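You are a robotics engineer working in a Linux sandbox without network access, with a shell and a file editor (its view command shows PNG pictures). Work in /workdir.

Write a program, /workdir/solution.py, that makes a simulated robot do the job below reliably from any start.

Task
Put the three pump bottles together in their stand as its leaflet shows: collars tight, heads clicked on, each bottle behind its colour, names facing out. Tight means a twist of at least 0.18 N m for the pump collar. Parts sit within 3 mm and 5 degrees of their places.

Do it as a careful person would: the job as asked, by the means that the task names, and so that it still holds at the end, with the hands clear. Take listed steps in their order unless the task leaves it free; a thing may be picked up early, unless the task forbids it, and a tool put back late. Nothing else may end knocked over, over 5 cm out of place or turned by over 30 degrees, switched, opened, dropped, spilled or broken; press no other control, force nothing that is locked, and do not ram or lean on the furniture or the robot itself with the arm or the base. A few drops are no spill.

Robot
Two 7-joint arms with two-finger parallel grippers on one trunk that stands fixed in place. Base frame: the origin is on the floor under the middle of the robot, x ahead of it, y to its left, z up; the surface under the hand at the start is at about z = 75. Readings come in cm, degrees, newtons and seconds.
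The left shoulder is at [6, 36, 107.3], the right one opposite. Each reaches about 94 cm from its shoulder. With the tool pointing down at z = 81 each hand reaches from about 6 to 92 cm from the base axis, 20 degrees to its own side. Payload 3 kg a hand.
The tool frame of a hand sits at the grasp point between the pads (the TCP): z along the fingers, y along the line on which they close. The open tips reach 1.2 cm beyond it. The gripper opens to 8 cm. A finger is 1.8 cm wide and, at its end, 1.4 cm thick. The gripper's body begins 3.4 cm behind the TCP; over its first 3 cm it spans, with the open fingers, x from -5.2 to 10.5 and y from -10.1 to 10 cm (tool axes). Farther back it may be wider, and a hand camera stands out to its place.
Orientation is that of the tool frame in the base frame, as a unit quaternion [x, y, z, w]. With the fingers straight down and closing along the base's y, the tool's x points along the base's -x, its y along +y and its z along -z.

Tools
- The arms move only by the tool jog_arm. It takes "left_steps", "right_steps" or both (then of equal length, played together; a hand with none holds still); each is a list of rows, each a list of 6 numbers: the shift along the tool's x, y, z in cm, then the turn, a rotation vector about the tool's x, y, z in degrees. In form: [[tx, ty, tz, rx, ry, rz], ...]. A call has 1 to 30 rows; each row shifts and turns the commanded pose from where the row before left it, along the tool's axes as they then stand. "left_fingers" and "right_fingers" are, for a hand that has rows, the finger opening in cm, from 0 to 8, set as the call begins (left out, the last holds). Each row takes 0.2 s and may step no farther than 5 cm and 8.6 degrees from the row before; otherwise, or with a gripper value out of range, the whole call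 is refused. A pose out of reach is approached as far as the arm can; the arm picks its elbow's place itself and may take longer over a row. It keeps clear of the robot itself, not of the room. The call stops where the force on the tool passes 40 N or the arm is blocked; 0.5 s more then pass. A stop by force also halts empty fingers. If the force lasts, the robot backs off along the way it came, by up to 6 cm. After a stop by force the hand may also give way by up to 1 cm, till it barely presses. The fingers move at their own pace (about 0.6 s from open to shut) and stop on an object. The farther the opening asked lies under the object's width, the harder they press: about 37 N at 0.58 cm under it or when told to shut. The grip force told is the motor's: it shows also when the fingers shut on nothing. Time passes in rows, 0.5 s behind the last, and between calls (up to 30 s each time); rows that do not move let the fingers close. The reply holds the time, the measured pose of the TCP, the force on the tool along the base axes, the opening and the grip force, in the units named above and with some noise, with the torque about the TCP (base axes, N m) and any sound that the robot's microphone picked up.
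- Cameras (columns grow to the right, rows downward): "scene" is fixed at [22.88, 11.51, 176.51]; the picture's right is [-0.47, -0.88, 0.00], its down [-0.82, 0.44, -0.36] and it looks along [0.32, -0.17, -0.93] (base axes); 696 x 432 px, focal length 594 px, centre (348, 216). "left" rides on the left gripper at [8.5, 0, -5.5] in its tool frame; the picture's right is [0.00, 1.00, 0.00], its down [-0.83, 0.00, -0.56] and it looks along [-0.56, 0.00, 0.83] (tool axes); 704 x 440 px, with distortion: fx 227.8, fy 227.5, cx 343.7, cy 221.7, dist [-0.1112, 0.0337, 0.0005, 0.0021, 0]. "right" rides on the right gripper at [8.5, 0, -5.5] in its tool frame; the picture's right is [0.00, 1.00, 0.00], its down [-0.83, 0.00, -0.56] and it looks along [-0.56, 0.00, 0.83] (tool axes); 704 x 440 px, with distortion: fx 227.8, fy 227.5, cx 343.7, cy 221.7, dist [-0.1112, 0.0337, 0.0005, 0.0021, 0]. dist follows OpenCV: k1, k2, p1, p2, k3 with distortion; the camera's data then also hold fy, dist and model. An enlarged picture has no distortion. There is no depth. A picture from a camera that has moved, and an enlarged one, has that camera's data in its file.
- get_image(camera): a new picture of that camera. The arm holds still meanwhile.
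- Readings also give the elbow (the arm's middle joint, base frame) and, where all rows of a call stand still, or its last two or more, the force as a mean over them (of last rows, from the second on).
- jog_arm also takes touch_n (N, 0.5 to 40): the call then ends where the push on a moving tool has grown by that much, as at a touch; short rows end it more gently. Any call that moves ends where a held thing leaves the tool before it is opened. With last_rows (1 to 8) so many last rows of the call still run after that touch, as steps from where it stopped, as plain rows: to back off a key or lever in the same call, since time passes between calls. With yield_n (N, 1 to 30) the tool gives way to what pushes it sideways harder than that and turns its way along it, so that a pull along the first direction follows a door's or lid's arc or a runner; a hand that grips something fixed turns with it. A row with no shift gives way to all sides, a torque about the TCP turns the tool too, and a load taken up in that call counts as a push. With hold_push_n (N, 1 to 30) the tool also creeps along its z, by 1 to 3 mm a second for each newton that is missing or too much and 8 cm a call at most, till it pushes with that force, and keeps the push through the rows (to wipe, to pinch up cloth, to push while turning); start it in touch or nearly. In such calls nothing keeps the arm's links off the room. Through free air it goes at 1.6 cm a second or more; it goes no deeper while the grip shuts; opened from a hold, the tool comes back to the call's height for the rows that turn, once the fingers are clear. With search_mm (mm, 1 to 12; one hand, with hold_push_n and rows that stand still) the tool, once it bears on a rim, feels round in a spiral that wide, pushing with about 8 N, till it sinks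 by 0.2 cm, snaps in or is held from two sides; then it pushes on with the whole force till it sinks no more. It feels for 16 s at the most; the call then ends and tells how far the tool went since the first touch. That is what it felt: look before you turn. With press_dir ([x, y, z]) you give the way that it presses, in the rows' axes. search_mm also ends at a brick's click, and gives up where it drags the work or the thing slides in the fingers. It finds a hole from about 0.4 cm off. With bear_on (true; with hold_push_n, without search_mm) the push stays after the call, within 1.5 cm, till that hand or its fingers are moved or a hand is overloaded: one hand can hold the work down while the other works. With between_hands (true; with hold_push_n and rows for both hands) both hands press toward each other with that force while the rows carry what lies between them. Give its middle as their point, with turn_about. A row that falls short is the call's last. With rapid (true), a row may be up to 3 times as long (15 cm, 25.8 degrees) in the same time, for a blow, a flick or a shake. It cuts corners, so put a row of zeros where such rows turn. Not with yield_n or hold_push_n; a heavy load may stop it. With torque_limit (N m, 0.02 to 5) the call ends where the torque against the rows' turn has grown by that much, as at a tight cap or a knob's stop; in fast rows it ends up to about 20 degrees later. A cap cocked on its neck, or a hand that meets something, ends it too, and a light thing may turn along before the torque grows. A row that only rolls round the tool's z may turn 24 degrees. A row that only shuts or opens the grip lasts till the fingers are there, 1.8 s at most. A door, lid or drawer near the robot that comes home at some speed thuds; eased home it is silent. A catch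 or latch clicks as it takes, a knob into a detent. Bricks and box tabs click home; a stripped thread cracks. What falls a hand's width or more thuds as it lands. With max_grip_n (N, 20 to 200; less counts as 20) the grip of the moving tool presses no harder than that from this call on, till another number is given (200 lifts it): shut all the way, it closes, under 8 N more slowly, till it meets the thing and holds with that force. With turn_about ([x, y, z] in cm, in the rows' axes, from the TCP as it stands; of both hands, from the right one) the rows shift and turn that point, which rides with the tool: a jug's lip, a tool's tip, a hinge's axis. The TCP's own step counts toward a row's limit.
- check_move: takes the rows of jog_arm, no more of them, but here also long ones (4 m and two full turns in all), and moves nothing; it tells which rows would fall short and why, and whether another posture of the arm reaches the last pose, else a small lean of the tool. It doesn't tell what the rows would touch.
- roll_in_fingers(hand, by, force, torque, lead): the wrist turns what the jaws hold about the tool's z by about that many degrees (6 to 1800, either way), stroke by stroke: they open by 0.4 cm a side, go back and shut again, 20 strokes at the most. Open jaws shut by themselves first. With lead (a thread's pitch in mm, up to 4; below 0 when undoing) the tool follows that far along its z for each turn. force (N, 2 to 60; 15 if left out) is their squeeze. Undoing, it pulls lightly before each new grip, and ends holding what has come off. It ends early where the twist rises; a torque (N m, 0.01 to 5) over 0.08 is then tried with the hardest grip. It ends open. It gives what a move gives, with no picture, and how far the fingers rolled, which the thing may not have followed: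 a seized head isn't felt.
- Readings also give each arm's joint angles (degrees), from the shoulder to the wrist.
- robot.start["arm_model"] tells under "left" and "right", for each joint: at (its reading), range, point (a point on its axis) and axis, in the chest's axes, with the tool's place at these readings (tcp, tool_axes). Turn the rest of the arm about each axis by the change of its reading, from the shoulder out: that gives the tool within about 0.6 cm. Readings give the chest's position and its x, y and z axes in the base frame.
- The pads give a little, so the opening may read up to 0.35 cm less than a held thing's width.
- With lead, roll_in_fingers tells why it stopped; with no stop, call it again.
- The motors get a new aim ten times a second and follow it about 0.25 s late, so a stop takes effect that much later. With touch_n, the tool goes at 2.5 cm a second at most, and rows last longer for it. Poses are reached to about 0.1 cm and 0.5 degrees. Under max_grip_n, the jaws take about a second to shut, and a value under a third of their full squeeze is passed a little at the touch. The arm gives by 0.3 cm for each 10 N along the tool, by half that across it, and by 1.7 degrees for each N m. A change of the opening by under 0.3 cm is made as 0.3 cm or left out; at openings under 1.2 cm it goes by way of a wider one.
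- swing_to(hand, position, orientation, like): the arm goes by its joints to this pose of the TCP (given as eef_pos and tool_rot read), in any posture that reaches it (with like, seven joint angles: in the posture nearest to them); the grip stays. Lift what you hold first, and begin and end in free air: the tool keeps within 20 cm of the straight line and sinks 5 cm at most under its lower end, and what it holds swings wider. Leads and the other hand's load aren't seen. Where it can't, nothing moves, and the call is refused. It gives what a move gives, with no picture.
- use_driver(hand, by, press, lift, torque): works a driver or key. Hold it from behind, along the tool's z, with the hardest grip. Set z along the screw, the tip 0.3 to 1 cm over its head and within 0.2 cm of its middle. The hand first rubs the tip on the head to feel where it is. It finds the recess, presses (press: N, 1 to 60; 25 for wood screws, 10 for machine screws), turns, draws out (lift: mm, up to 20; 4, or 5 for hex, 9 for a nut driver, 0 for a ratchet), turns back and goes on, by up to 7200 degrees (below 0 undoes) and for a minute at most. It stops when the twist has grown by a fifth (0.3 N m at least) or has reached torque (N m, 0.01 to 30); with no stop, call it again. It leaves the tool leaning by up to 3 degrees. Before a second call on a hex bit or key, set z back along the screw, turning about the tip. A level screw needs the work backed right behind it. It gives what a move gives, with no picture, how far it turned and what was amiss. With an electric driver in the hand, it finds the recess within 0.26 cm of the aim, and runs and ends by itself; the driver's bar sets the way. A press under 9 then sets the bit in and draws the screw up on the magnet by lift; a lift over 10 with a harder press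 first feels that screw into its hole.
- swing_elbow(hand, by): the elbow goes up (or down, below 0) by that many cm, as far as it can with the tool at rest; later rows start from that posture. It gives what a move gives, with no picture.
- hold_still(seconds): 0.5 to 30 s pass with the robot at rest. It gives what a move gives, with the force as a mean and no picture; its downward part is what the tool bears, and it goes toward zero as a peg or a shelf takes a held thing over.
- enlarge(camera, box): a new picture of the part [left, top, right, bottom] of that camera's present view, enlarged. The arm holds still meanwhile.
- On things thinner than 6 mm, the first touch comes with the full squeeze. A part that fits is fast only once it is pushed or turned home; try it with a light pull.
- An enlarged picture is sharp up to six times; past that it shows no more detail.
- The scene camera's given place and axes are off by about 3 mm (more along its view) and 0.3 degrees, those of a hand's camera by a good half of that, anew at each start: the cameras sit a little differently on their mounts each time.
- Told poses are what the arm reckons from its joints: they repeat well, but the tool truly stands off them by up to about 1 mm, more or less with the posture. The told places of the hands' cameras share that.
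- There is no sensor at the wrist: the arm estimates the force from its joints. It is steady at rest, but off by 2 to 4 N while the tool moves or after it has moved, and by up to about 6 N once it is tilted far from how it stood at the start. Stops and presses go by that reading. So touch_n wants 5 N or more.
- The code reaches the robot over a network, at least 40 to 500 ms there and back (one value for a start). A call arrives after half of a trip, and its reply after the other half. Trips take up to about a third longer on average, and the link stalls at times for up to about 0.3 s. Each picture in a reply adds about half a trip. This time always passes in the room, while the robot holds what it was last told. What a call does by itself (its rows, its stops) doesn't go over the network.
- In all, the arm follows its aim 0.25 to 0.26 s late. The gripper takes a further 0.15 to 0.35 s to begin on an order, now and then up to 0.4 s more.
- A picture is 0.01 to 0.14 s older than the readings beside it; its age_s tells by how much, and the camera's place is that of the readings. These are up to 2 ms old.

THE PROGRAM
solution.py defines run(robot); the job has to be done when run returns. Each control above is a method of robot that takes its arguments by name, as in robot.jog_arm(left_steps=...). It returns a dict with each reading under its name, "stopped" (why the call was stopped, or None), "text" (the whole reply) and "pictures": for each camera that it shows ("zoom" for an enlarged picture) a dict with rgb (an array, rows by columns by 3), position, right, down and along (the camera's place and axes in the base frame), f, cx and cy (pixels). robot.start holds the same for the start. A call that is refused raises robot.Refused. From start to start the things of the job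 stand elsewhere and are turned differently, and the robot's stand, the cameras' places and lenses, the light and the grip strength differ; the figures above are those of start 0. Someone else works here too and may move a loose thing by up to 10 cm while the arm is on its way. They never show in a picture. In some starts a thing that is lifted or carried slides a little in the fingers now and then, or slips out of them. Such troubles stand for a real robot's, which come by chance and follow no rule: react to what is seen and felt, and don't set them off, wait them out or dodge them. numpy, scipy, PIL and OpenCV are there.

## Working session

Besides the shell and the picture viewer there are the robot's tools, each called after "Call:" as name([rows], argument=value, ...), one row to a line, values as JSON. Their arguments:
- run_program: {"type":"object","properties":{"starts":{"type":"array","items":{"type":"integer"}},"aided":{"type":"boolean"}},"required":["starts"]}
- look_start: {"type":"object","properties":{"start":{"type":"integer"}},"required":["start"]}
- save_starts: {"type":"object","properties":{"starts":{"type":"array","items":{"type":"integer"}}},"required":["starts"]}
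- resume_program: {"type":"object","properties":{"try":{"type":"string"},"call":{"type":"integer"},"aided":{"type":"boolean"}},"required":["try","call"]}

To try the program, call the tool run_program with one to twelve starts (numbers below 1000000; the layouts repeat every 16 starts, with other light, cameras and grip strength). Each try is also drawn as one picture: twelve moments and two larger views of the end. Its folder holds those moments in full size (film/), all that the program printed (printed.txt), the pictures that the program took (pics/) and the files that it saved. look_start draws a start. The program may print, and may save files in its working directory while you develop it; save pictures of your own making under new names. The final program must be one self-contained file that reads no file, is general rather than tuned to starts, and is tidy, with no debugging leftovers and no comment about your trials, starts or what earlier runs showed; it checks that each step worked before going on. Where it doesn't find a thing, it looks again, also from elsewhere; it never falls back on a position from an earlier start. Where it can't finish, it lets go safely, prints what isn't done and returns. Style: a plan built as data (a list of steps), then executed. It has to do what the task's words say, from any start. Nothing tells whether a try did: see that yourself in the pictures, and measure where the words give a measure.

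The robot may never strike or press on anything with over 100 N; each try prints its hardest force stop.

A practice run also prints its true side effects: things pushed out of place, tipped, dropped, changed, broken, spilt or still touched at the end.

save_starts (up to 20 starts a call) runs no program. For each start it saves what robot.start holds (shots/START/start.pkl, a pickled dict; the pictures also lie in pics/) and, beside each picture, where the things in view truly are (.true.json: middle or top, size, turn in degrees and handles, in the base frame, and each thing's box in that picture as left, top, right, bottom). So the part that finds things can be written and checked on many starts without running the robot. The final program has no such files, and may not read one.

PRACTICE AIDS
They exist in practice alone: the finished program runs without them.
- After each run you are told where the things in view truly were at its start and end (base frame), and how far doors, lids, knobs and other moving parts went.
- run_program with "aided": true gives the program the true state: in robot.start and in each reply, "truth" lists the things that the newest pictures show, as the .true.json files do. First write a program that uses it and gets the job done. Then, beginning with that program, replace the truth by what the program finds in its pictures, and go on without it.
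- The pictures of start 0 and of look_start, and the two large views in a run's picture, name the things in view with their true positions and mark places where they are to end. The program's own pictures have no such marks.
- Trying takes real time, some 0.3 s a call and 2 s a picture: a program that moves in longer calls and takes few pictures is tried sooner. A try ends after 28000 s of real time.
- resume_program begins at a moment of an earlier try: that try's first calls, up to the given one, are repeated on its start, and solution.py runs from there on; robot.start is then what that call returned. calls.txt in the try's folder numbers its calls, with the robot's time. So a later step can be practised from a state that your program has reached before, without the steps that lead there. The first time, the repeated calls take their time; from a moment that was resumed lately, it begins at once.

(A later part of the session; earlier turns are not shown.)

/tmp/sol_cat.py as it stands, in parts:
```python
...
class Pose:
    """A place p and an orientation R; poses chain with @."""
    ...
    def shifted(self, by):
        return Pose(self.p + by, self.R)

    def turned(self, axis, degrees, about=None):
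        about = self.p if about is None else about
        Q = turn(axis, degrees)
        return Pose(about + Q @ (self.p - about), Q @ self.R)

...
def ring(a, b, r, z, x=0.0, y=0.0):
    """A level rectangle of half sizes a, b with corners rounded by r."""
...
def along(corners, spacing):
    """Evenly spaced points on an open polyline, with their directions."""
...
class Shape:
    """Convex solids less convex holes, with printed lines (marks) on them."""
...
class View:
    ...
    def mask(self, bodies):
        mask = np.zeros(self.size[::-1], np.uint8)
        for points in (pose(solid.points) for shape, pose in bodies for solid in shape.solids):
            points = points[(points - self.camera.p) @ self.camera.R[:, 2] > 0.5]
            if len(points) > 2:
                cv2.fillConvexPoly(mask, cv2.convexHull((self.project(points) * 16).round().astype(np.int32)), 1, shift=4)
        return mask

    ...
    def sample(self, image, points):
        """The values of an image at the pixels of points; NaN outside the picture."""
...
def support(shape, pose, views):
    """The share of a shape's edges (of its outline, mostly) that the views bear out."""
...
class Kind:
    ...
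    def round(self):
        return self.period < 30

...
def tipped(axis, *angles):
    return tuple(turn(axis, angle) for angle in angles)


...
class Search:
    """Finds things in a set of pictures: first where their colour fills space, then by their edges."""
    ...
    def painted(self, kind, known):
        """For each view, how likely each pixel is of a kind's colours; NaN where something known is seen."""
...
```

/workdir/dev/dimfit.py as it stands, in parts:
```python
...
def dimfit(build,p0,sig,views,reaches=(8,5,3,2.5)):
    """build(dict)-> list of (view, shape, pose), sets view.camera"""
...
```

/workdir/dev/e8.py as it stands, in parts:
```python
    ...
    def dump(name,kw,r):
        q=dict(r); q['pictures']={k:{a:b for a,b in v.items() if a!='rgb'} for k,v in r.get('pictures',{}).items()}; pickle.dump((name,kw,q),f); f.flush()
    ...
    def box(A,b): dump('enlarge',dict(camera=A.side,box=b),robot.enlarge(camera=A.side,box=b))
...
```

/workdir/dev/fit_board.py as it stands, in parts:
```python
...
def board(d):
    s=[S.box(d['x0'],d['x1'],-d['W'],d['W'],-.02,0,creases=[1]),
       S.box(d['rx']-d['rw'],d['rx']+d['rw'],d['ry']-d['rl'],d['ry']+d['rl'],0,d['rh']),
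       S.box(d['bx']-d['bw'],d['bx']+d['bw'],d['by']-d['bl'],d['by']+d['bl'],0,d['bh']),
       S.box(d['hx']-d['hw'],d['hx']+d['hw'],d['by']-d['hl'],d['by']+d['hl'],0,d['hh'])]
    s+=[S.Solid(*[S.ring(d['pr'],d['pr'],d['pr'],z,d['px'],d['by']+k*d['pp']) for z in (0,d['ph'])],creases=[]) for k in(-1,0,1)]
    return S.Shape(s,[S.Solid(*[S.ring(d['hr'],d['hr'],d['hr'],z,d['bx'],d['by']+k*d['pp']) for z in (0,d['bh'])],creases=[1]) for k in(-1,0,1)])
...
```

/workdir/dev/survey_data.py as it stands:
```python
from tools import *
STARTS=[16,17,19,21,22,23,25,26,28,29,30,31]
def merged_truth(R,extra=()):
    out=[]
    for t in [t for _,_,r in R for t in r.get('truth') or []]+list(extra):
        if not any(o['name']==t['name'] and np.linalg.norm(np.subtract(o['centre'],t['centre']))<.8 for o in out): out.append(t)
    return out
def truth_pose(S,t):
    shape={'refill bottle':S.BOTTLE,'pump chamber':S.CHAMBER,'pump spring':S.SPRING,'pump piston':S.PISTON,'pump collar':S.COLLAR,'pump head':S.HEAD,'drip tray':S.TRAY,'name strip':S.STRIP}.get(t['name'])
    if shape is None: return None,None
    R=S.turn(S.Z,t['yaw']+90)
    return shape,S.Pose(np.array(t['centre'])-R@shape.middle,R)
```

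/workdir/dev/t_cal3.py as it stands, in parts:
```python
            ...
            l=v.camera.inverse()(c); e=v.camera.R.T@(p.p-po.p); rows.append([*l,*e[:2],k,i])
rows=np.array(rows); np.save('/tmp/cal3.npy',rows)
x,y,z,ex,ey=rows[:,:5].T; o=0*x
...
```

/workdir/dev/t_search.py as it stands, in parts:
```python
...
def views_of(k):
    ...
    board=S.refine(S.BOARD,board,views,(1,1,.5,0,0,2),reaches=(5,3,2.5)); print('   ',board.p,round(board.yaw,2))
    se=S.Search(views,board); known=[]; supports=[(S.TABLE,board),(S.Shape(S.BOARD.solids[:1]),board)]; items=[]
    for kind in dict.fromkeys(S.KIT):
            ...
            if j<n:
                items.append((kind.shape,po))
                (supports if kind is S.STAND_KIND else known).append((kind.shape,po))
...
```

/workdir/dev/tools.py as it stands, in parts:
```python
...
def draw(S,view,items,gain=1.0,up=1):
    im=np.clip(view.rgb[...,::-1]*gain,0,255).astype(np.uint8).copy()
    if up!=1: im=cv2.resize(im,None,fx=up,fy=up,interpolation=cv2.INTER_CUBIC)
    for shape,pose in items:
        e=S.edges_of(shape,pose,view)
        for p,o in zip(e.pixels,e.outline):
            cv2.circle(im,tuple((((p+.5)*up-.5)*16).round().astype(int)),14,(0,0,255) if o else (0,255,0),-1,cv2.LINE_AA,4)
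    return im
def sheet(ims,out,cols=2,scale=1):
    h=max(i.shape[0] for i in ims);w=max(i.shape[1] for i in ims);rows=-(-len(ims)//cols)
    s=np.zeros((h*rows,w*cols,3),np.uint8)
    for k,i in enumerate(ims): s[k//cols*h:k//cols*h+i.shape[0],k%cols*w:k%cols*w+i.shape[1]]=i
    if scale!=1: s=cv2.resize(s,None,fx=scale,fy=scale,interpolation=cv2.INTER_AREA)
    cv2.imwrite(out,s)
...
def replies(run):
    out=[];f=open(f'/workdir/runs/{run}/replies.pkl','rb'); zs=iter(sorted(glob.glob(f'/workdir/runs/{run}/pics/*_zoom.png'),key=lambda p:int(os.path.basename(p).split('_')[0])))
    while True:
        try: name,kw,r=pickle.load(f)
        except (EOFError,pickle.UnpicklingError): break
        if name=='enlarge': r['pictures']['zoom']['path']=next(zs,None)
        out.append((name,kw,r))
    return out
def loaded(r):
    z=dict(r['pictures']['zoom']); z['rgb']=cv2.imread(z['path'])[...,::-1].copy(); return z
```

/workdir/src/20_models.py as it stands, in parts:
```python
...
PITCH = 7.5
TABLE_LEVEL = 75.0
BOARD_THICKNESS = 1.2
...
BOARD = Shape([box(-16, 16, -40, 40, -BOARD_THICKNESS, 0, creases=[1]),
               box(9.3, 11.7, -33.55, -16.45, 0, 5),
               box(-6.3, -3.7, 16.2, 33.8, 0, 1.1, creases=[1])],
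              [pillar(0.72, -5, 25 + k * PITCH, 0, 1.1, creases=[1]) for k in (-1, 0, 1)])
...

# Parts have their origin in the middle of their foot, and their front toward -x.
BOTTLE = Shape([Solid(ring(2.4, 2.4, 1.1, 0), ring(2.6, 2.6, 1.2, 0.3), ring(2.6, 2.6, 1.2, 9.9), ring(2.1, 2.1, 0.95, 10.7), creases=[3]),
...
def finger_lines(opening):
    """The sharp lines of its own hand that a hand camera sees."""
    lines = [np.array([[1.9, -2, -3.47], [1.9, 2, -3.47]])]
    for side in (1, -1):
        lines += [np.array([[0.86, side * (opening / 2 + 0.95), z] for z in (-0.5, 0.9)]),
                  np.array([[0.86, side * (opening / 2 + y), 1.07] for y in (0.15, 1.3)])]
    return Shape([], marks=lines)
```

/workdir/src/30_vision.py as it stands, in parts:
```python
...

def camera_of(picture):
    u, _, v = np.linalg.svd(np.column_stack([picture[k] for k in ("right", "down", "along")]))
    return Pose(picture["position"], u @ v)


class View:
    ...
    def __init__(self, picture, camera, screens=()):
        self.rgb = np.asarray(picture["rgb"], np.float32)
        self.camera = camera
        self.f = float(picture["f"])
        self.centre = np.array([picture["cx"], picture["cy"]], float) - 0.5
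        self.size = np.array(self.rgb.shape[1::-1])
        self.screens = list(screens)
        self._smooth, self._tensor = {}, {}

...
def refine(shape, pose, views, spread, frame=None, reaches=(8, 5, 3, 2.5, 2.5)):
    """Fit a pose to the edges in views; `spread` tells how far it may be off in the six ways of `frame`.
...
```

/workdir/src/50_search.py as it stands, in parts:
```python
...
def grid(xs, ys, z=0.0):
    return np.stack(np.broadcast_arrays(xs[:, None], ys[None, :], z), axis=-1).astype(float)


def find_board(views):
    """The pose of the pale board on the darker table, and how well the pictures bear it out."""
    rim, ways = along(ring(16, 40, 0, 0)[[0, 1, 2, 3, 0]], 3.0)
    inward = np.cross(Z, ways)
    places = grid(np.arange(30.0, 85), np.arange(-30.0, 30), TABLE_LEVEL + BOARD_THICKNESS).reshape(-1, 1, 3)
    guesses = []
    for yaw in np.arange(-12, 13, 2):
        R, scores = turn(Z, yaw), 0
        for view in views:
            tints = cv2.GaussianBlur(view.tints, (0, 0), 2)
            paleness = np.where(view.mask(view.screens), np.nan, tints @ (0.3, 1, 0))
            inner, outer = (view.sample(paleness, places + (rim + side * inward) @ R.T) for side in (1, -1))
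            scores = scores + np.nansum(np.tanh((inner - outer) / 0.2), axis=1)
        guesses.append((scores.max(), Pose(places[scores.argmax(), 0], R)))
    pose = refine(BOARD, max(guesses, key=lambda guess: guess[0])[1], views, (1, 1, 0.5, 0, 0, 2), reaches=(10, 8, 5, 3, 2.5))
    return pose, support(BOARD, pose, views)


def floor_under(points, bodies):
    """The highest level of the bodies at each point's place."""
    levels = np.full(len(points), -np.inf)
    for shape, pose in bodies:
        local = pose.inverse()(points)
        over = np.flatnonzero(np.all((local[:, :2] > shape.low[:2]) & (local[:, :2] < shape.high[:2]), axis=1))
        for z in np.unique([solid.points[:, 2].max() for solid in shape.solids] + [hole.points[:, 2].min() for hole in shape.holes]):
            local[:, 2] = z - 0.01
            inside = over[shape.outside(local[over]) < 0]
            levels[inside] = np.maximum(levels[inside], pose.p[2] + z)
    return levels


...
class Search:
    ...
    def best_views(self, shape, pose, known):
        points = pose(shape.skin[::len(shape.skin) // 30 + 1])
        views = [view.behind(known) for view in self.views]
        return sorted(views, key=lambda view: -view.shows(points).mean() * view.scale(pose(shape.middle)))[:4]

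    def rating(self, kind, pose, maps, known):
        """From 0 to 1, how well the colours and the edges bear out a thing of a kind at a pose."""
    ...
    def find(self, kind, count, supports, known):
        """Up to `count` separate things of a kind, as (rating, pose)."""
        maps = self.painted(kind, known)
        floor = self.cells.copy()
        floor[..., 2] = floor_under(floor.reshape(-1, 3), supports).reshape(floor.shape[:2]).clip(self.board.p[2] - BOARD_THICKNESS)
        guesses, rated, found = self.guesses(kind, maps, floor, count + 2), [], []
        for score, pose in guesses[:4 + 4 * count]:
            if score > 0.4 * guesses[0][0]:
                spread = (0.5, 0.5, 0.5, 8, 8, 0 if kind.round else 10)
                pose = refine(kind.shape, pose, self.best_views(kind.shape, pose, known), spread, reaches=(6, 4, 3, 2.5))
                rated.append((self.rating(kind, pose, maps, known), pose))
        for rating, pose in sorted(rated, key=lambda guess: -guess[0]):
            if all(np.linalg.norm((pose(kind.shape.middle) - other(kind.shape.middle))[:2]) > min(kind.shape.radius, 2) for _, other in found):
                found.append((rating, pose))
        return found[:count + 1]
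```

```bash
cd /workdir/dev && python3 - <<'E'
from tools import *
rows=np.load('/tmp/cal3.npy')
def fit(rows,cubic=False):
    x,y,z,ex,ey=rows[:,:5].T; o=0*x; r2=(x*x+y*y)/z/z
    A=np.vstack([np.column_stack([o+1,o,x]+[x*r2]*cubic),np.column_stack([o,o+1,y]+[y*r2]*cubic)]); b=np.r_[ex,ey]
    w=np.ones(len(b))
    for _ in range(10):
        H=(A.T*w)@A; s=np.linalg.solve(H,(A.T*w)@b); r=b-A@s; w=1/(1+(r/.15)**2)
    return len(x),(s*100)[2:].round(2),(np.sqrt(np.diag(np.linalg.inv(H)))*r.std()*100)[2:].round(2)
print(fit(rows,True))
for n,idx in (('over',(2,4)),('survey',(5,6,7,10,11,12)),('close',(8,9,13,14))): print(n,fit(rows[np.isin(rows[:,6],idx)]))
for k in np.unique(rows[:,5]): print(k,[fit(rows[(rows[:,5]==k)&np.isin(rows[:,6],idx)])[1] for idx in ((4,5,6,7,8,9),(2,10,11,12,13,14))])
R=replies('018_start16')
for i in (1,2,5,8): p=loaded(R[i][2]); print(R[i][1],p['f'],p['cx'],p['cy'],p['rgb'].shape)
print(open(p['path'][:-4]+'.json').read())
E
```

```text
(662, array([-0.65,  0.05]), array([0.05, 0.05]))
over (212, array([-0.61]), array([0.04]))
survey (404, array([-0.6]), array([0.03]))
close (46, array([-0.64]), array([0.17]))
16.0 [array([-0.74]), array([-0.63])]
17.0 [array([-0.49]), array([-0.69])]
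19.0 [array([-0.49]), array([-0.17])]
21.0 [array([-0.56]), array([-0.16])]
22.0 [array([-0.46]), array([-0.59])]
23.0 [array([-0.68]), array([-0.93])]
25.0 [array([-0.4]), array([-0.34])]
26.0 [array([-0.71]), array([-0.89])]
28.0 [array([-0.48]), array([-0.29])]
29.0 [array([-0.48]), array([-0.39])]
30.0 [array([-0.61]), array([-0.61])]
31.0 [array([-0.5]), array([-0.28])]
{'camera': 'right', 'box': [168, 220, 520, 440]} 414.6 354.4 3.4 (442, 704, 3)
{'camera': 'right', 'box': [40, 0, 664, 390]} 236.5 347.1 253.3 (442, 704, 3)
{'camera': 'left', 'box': [112, 0, 576, 290]} 314.6 354.4 336.1 (442, 704, 3)
{'camera': 'left', 'box': [168, 60, 520, 280]} 415.0 354.1 326.4 (442, 704, 3)
{"position": [48.52, -8.03, 95.48], "right": [0.003, 1.0, 0.005], "down": [0.8291, -0.0053, 0.5591], "along": [0.5591, 0.0024, -0.8291], "f": 415.0, "cx": 354.1, "cy": 326.4, "age_s": 0.12}
```

```bash
cd /workdir && python3 - <<'E'
p='src/20_models.py'; s=open(p).read()
s=s.replace("[[1.9, -2, -3.47], [1.9, 2, -3.47]]","[[1.92, -2, -3.5], [1.92, 2, -3.5]]").replace("[0.86, side * (opening / 2 + 0.95), z]","[0.89, side * (opening / 2 + 0.95), z]").replace("[0.86, side * (opening / 2 + y), 1.07]","[0.89, side * (opening / 2 + y), 1.02]")
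open(p,'w').write(s)
p='src/30_vision.py'; s=open(p).read()
s=s.replace('''self.f = float(picture["f"])''','''self.f = FOCAL_SCALE * picture["f"]''').replace('''def camera_of(picture):''','''# An enlarged picture draws things a little smaller than its stated focal length says.
FOCAL_SCALE = 0.994


def camera_of(picture):''')
open(p,'w').write(s)
E
cd dev && cat > fit_stand2.py <<'E'
import t_search as ts
from survey_data import *
import dimfit
S=dimfit.S=ts.S
def stand(d):
    return S.Shape([S.box(d['x0'],d['x1'],-d['y'],d['y'],0,d['h0'],r=d['r']),S.box(d['x2'],d['x3'],-d['y2'],d['y2'],d['h0']-.01,d['h1'],creases=[1])],
      [S.box(-d['px'],d['px'],k*7.5-d['py'],k*7.5+d['py'],.8,d['h1'],creases=[1]) for k in (-1,0,1)]
      +[S.box(d['r0'],d['r1'],-d['ry'],d['ry'],1.6,d['h0'],creases=[1]),S.box(d['s0'],d['s1'],-d['sy'],d['sy'],1.6,d['h0'],creases=[1])])
p0=dict(x0=-9,x1=3.55,y=11.5,h0=2.4,r=.8,x2=-3.35,x3=3.55,y2=11.5,h1=3.6,px=2.73,py=2.73,r0=-6.8,r1=-3.77,ry=9.68,s0=-8.03,s1=-7.54,sy=10.15,dx=0)
obs=[]
for k in STARTS[::2]:
    R,V=ts.views_of(k); T=merged_truth(R)
    X=[t for t in T if t['name']=='refill bottle'][0]['centre']
    x0=min((56,61,66,71,76),key=lambda x:abs(x-X[0])); ys=min((-14,-9,-4,1),key=lambda y:abs(y+17.5-X[1]))
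    st=S.Pose((x0-2.24,ys,76.2))
    for i in (8,9,13,14):
        s=S.refine(S.STAND,st,[V[i]],(1,1,0,0,0,1),reaches=(8,5,3,2.5)); obs.append((V[i],s)); 
    print(k,np.mean([s.p-st.p for _,s in obs[-4:]],0))
def build(d):
    sh=stand(d); return [(v,sh,s.shifted((d['dx'],0,0))) for v,s in obs]
d=dimfit.dimfit(build,p0,{k:.15 for k in p0},None,(5,3,2.5))
sheet([draw(S,v,[(sh,po)],1.6) for v,sh,po in build(d)[8:12]],'../v/a.png')
E
time python3 fit_stand2.py
```

```text
16 [ 0.026  0.039 -0.   ]
19 [-0.035  0.013 -0.   ]
22 [ 0.004 -0.116 -0.   ]
25 [ 0.045 -0.041 -0.   ]
28 [ 0.044  0.004 -0.   ]
30 [ 0.018 -0.089 -0.   ]
reach 5 n 16623 median 0.411
reach 3 n 16485 median 0.38
reach 2.5 n 16484 median 0.378
x0=-8.931(0.005) x1=3.582(0.007) y=11.481(0.003) h0=2.333(0.004) r=0.755(0.006) x2=-3.284(0.005) x3=3.517(0.011) y2=11.450(0.006) h1=3.495(0.005) px=2.715(0.005) py=2.723(0.004) r0=-6.754(0.006) r1=-3.792(0.009) ry=9.670(0.009) s0=-7.989(0.006) s1=-7.516(0.006) sy=10.123(0.020) dx=-0.010(0.005)
real	0m16.436s
user	0m17.054s
sys	0m0.814s
```

View /workdir/v/a.png

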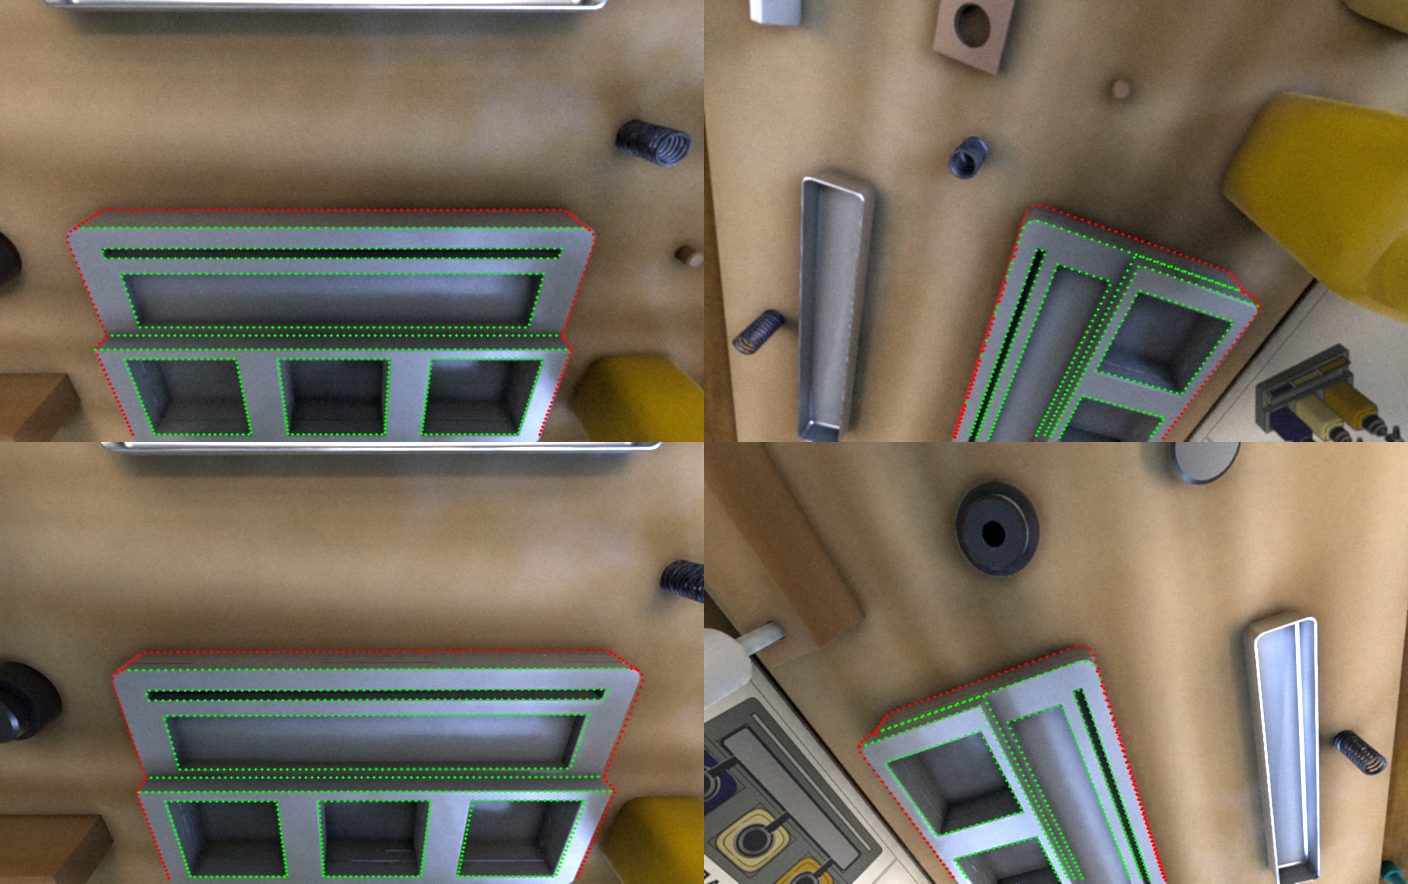

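```bash
cd /workdir && python3 - <<'E'
p='src/20_models.py'; s=open(p).read()
i=s.index('STAND = ');j=s.index('# Parts have')
s=s[:i]+'''STAND = Shape([box(-8.94, 3.55, -11.48, 11.48, 0, 2.34, r=0.76), box(-3.29, 3.53, -11.45, 11.45, 2.33, 3.5, creases=[1])],
              [box(-2.72, 2.72, k * PITCH - 2.72, k * PITCH + 2.72, 0.8, 3.5, creases=[1]) for k in (-1, 0, 1)]
              + [box(-6.76, -3.79, -9.67, 9.67, 1.6, 2.34, creases=[1]), box(-8.0, -7.52, -10.13, 10.13, 1.6, 2.34, creases=[1])])

'''+s[j:]
open(p,'w').write(s)
p='src/50_search.py'; s=open(p).read()
i=s.index('def find_board');j=s.index('def floor_under')
s=s[:i]+'''def find_board(views):
    """The pose of the pale board on the darker table, and how well the pictures bear it out."""
    rim, ways = along(ring(16, 40, 0, 0), 3.0)
    inward = np.cross(Z, ways)
    places = grid(np.arange(30.0, 85), np.arange(-30.0, 30), TABLE_LEVEL + BOARD_THICKNESS).reshape(-1, 1, 3)
    paleness = {view: np.where(view.mask(view.screens), np.nan, cv2.GaussianBlur(view.tints @ (0.5, 1, 0), (0, 0), 2)) for view in views}
    guesses = []
    for R in tipped(Z, *range(-12, 13, 2)):
        steps = [view.sample(pale, places + (rim + inward) @ R.T) - view.sample(pale, places + (rim - inward) @ R.T)
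                 for view, pale in paleness.items()]
        scores = np.nansum(np.tanh(np.array(steps) / 0.2), axis=(0, 2))
        guesses += [(scores[k], Pose(places[k, 0], R)) for k in np.argsort(-scores)[:12]]
    fits = [refine(BOARD, pose, views, (1, 1, 0.5, 0, 0, 2), reaches=(10, 8, 5, 3, 2.5))
            for _, pose in sorted(guesses, key=lambda guess: -guess[0])[:8]]
    return max(((pose, support(BOARD, pose, views)) for pose in fits), key=lambda fit: fit[1])


'''+s[j:]
s=s.replace('''        for score, pose in guesses[:4 + 4 * count]:
            if score > 0.4 * guesses[0][0]:
                spread = (0.5, 0.5, 0.5, 8, 8, 0 if kind.round else 10)
                pose = refine(kind.shape, pose, self.best_views(kind.shape, pose, known), spread, reaches=(6, 4, 3, 2.5))
                rated.append((self.rating(kind, pose, maps, known), pose))
''','''        guesses = [pose for score, pose in guesses[:4 + 4 * count] if score > 0.4 * guesses[0][0]]
        guesses += [pose.turned(Z, 180, pose(kind.shape.middle)) for pose in guesses if kind.period == 360 or pose.lean > 70]
        for pose in guesses:
            views = self.best_views(kind.shape, pose, known)
            pose = refine(kind.shape, pose, views, (0.5, 0.5, 0.5, 8, 8, 0 if kind.round else 10), reaches=(6, 4, 3, 2.5))
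            rated.append((self.rating(kind, pose, maps, known) * (1 if pose.lean < 10 else 0.9), pose))
''')
open(p,'w').write(s)
E
cd dev && cat >> t_search.py <<'E'
    pickle.dump((board.p,board.R,[(kd.name,po.p,po.R) for kd,po in named]),open(f'/tmp/found{k}.pkl','wb'))
E
sed -i 's/items=\[\]$/items=[]; named=[]/; s/items.append((kind.shape,po))/items.append((kind.shape,po)); named.append((kind,po))/; s/print(.   .,board.p,round(board.yaw,2))//; s/print(k,.board.,board.p,round(board.yaw,2),round(q,2),round(time.time()-t0,1))/print(k,"board",board.p.round(1),round(board.yaw,1),round(q,2),end=" ")/; s/,f.{time.time()-t0:.0f}s.,end=. |. if n==1 else .\\n.)/,end=" |"+"\\n"*(kind.name in ("name strip","spring")))/; s/f.    {kind.name\[:7\]:8s}./kind.name[:4]/' t_search.py
export OMP_NUM_THREADS=1 OPENBLAS_NUM_THREADS=1; (python3 t_search.py 16 17 19 21 22 23 > /tmp/o1 & python3 t_search.py 25 26 28 29 30 31 > /tmp/o2; wait); cat /tmp/o1 /tmp/o2
```

```text
16 board [55.5 -9.  76.3] 0.2 0.87 stan 0.75/0.10,-0.04 (0.09) |ambe 0.71/0.12,-0.19 (0.29) |blue 0.75/0.16,-0.11 (0.29) |crea 0.22/1.31,-0.23 (0.17) |drip 0.72/0.06,-0.21 (0.36) |name 0.61/0.05,+0.04 (0.33) |
cham 0.37/0.04,+0.09 0.31/0.06,+0.02 0.28/0.10,-0.00 (0.24) |pist 0.62/0.07,-0.09 0.62/0.05,-0.00 0.55/0.01,-0.08 |coll 0.55/- 0.55/- 0.53/0.06,+0.06 (0.22) |head 0.51/- 0.44/-/L5 0.41/0.16,+0.07 (0.25) |spri 0.48/0.11,-0.12 0.44/0.10,-0.03 0.43/0.08,-0.11 (0.24) |
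17 board [65.5 -9.  76.2] 0.1 0.89 stan 0.73/0.01,-0.05 (0.09) |ambe 0.75/0.08,+0.04 (0.12) |blue 0.53/0.09,-0.02 (0.17) |crea 0.15/-/L95 (0.15) |drip 0.76/0.17,-0.06 (0.35) |name 0.71/0.10,-0.07 (0.34) |
cham 0.33/0.15,+0.09 0.32/0.18,+0.08 0.31/0.14,+0.05 (0.29) |pist 0.70/0.13,+0.01 0.65/0.13,-0.01 0.50/0.10,+0.18 |coll 0.59/- 0.58/- 0.55/0.07,-0.02 (0.21) |head 0.51/- 0.44/- 0.16/-/L91 (0.14) |spri 0.47/0.08,-0.02 0.40/0.17,+0.06 0.33/0.11,-0.05 (0.18) |
19 board [55.5 -3.9 76.4] -0.1 0.85 stan 0.11/- (0.10) |ambe 0.76/0.08,+0.28 (0.34) |blue 0.49/0.15,-0.04/L4 (0.14) |crea 0.19/-/L91 (0.15) |drip 0.72/0.04,+0.13 (0.31) |name 0.66/0.11,+0.14 (0.38) |
cham 0.37/0.29,+0.25 0.36/0.37,+0.17 0.36/0.29,+0.40 (0.24) |pist 0.63/0.05,+0.20 0.56/0.10,+0.14 |coll 0.61/- 0.59/- 0.54/0.13,+0.21 (0.21) |head 0.55/-/L5 0.51/- 0.18/-/L92 (0.15) |spri 0.42/0.12,-0.14 0.28/0.11,+0.09 0.19/-/L32 (0.16) |
21 board [50.5  1.  76.3] 0.0 0.84 stan 0.73/0.02,+0.08 (0.10) |ambe 0.76/0.08,+0.12 (0.31) |blue 0.70/0.04,-0.08 (0.22) |crea 0.16/-/L91 (0.15) |drip 0.57/0.32,-0.36/L11 (0.39) |name 0.59/0.10,+0.02 (0.34) |
cham 0.40/0.13,+0.21 0.35/0.17,+0.24 0.35/0.18,+0.23 (0.16) |pist 0.63/0.08,+0.09 0.61/0.09,+0.06 0.60/0.06,+0.11 |coll 0.58/- 0.56/- 0.55/0.05,+0.06 (0.18) |head 0.49/-/L5 0.47/- 0.42/0.07,+0.09 (0.16) |spri 0.48/0.03,-0.07 0.44/0.09,-0.04 0.34/0.09,+0.10 (0.24) |
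22 board [65.5  0.8 76.4] -0.0 0.89 stan 0.72/0.02,+0.02 (0.09) |ambe 0.75/0.09,+0.09 (0.09) |blue 0.57/0.16,-0.04 (0.08) |crea 0.15/-/L96 (0.13) |drip 0.65/0.11,-0.09 (0.32) |name 0.51/0.10,-0.04 (0.34) |
cham 0.32/0.19,+0.12 0.31/0.07,+0.24 0.25/-/L30 (0.20) |pist 0.70/0.13,+0.06 0.58/0.08,+0.04 0.49/0.27,-0.01/L95 |coll 0.57/- 0.55/- 0.54/0.10,+0.07 (0.19) |head 0.45/- 0.45/-/L5 0.21/-/L15 (0.12) |spri 0.43/0.17,-0.03 0.40/0.13,-0.04 0.32/0.14,+0.13 (0.17) |
23 board [50.5  0.9 76.2] 0.0 0.86 stan 0.11/- (0.10) |ambe 0.77/0.11,-0.05 (0.29) |blue 0.53/0.13,-0.10 (0.12) |crea 0.16/-/L89 (0.15) |drip 0.76/0.06,-0.26/L6 (0.39) |name 0.73/0.06,-0.09 (0.38) |
cham 0.39/0.03,+0.12 0.35/0.09,+0.05 0.34/0.06,+0.01 (0.18) |pist 0.71/0.09,-0.07 0.70/0.04,-0.00 0.57/0.05,+0.03 |coll 0.60/- 0.60/- 0.56/0.08,-0.04 (0.18) |head 0.52/-/L5 0.49/- 0.24/-/L14 (0.16) |spri 0.43/0.07,-0.14 0.42/0.09,-0.03 0.22/-/L90 (0.15) |
25 board [ 55.5 -14.   76.3] -0.0 0.87 stan 0.10/-/L8 (0.09) |ambe 0.77/0.03,+0.05 (0.09) |blue 0.59/0.14,-0.02 (0.13) |crea 0.15/-/L89 (0.12) |drip 0.78/0.04,+0.22 (0.39) |name 0.74/0.03,+0.29 (0.42) |
cham 0.36/0.02,-0.01 0.33/0.03,-0.03 0.25/-/L29 (0.18) |pist 0.71/0.01,+0.01 0.67/0.08,+0.06 0.54/0.10,+0.25 |coll 0.60/- 0.60/- 0.56/0.03,+0.01 (0.23) |head 0.51/- 0.50/- 0.23/-/L173 (0.12) |spri 0.48/0.07,-0.01 0.32/0.13,+0.08 0.19/-/L8 (0.18) |
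26 board [45.5 -4.1 76.1] -0.1 0.86 stan 0.75/0.03,-0.04 (0.08) |ambe 0.78/0.06,-0.06 (0.12) |blue 0.62/0.12,-0.12 (0.13) |crea 0.19/-/L90 (0.17) |drip 0.80/0.06,-0.13 (0.39) |name 0.62/0.08,-0.02 (0.36) |
cham 0.37/0.03,+0.03 0.35/0.08,+0.07 0.31/0.12,+0.06 (0.19) |pist 0.66/0.05,+0.00 0.66/0.05,-0.05 0.61/0.06,-0.07 |coll 0.59/- 0.59/- 0.56/0.04,-0.08 (0.19) |head 0.54/-/L5 0.49/- 0.26/- (0.16) |spri 0.53/0.06,-0.20 0.51/0.05,-0.09 0.49/0.03,-0.06 (0.29) |
28 board [50.5 -4.2 76.5] 0.0 0.87 stan 0.74/0.06,+0.31 (0.10) |ambe 0.75/0.04,+0.13 (0.31) |blue 0.58/0.04,-0.16 (0.16) |crea 0.24/-/L90 (0.22) |drip 0.71/0.26,+0.19/L10 (0.37) |name 0.68/0.19,-0.06 (0.45) |
cham 0.38/0.20,+0.30/L4 0.35/0.09,+0.20 0.34/0.08,-0.08 (0.22) |pist 0.67/0.19,+0.04 0.59/0.11,-0.04 0.58/0.10,+0.22 |coll 0.52/- 0.50/- 0.49/0.10,+0.09 (0.19) |head 0.44/0.09,+0.09 0.44/-/L6 0.26/-/L93 (0.14) |spri 0.46/0.10,-0.00 0.41/0.20,+0.19 0.35/0.18,+0.08/L91 (0.29) |
29 board [50.5 -4.  76.3] -0.0 0.84 stan 0.75/0.03,-0.01 (0.11) |ambe 0.78/0.01,+0.10 (0.33) |blue 0.58/0.05,-0.08 (0.11) |crea 0.20/-/L88 (0.17) |drip 0.72/0.19,-0.14/L5 (0.37) |name 0.72/0.03,+0.08 (0.34) |
cham 0.38/0.10,+0.09 0.37/0.13,+0.08 0.36/0.06,+0.17 (0.20) |pist 0.71/0.02,+0.14 0.63/0.02,+0.03 0.62/0.01,+0.05 |coll 0.56/- 0.53/0.06,+0.06 0.53/- (0.21) |head 0.47/- 0.43/- 0.30/0.21,+0.42/L89 (0.16) |spri 0.47/0.09,+0.12 0.47/0.06,+0.09 0.46/0.07,+0.01 (0.27) |
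30 board [55.5  1.1 76.2] -0.1 0.85 stan 0.76/0.08,-0.09 (0.08) |ambe 0.78/0.06,+0.01 (0.31) |blue 0.81/0.07,+0.12 (0.41) |crea 0.31/0.72,-0.01 (0.16) |drip 0.72/0.15,+0.03 (0.34) |name 0.47/0.09,+0.22 (0.32) |
cham 0.40/0.07,+0.02 0.34/0.06,-0.02 0.33/0.04,+0.09 (0.22) |pist 0.69/0.07,-0.07 0.62/0.10,-0.02 0.53/0.06,-0.08 |coll 0.58/- 0.57/- 0.54/0.03,-0.06 (0.23) |head 0.50/0.08,-0.13/L8 0.47/- 0.46/- (0.10) |spri 0.41/0.09,+0.09 0.30/0.16,-0.00 0.30/0.07,+0.13 (0.26) |
31 board [50.5 -4.  76.3] 0.0 0.86 stan 0.71/0.03,+0.11 (0.09) |ambe 0.70/0.26,+0.09 (0.10) |blue 0.55/0.09,-0.00 (0.10) |crea 0.20/-/L88 (0.17) |drip 0.45/0.12,+0.13/L27 (0.31) |name 0.69/0.10,+0.02 (0.33) |
cham 0.38/0.12,+0.19 0.36/0.14,+0.21 0.36/0.17,+0.17 (0.23) |pist 0.75/0.09,+0.13 0.63/0.03,+0.17 0.56/0.08,+0.00 |coll 0.59/- 0.56/0.03,+0.12 0.55/- (0.21) |head 0.54/- 0.52/-/L4 0.17/-/L83 (0.13) |spri 0.52/0.13,+0.07 0.51/0.03,+0.02 0.41/0.05,+0.01 (0.25) |
```

```bash
cd /workdir/dev && cat > t_dbg.py <<'E'
from t_search import *
ims=[]
for k,kind,i in ((19,S.STAND_KIND,10),(17,S.HEAD_KIND,12),(17,S.CREAM,6)):
    R,V=views_of(k); bp,bR,found=pickle.load(open(f'/tmp/found{k}.pkl','rb')); board=S.Pose(bp,bR)
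    se=S.Search([V[i] for i in (5,6,7,10,11,12,2,4)],board)
    m=se.painted(kind,[])
    ims+=[draw(S,V[i],[(kind.shape,S.Pose(p,R)) for n,p,R in found if n==kind.name],1.4),np.dstack([np.nan_to_num(m[V[i]],nan=.3)*255]*3).astype(np.uint8)]
    floor=se.cells.copy()
    print([(round(float(s),2),p.p.round(1),round(p.yaw),round(p.lean)) for s,p in se.guesses(kind,m,floor,3)[:6]])
sheet(ims,'../v/a.png',2,.8)
E
python3 t_dbg.py
```

```text
[(0.48, array([29.8, 39.1, 76.2]), 180, 0), (0.45, array([29.8, 31.9, 76.2]), 180, 0), (0.41, array([29.8, 24.7, 76.2]), 180, 0)]
[(0.57, array([ 68.3, -41.7,  77.5]), -90, 90), (0.57, array([ 66.4, -42.6,  77.5]), -30, 90), (0.56, array([ 65.6, -41.1,  77.5]), 90, 90), (0.56, array([ 67.6, -40.5,  77.5]), 135, 90), (0.56, array([ 66.8, -33.9,  77.5]), 90, 90), (0.56, array([ 68.7, -32.8,  77.5]), 150, 90)]
[(0.38, array([74.4, 16.9, 76.2]), 0, 0), (0.26, array([82.1, 16.9, 78.8]), -180, 90), (0.23, array([76.7, 19.5, 78.8]), -135, 90), (0.22, array([73.4, 15.5, 78.8]), 60, 90), (0.17, array([56.7, 41.8, 76.2]), 30, 0), (0.15, array([55.8, 34.6, 76.2]), 30, 0)]
```

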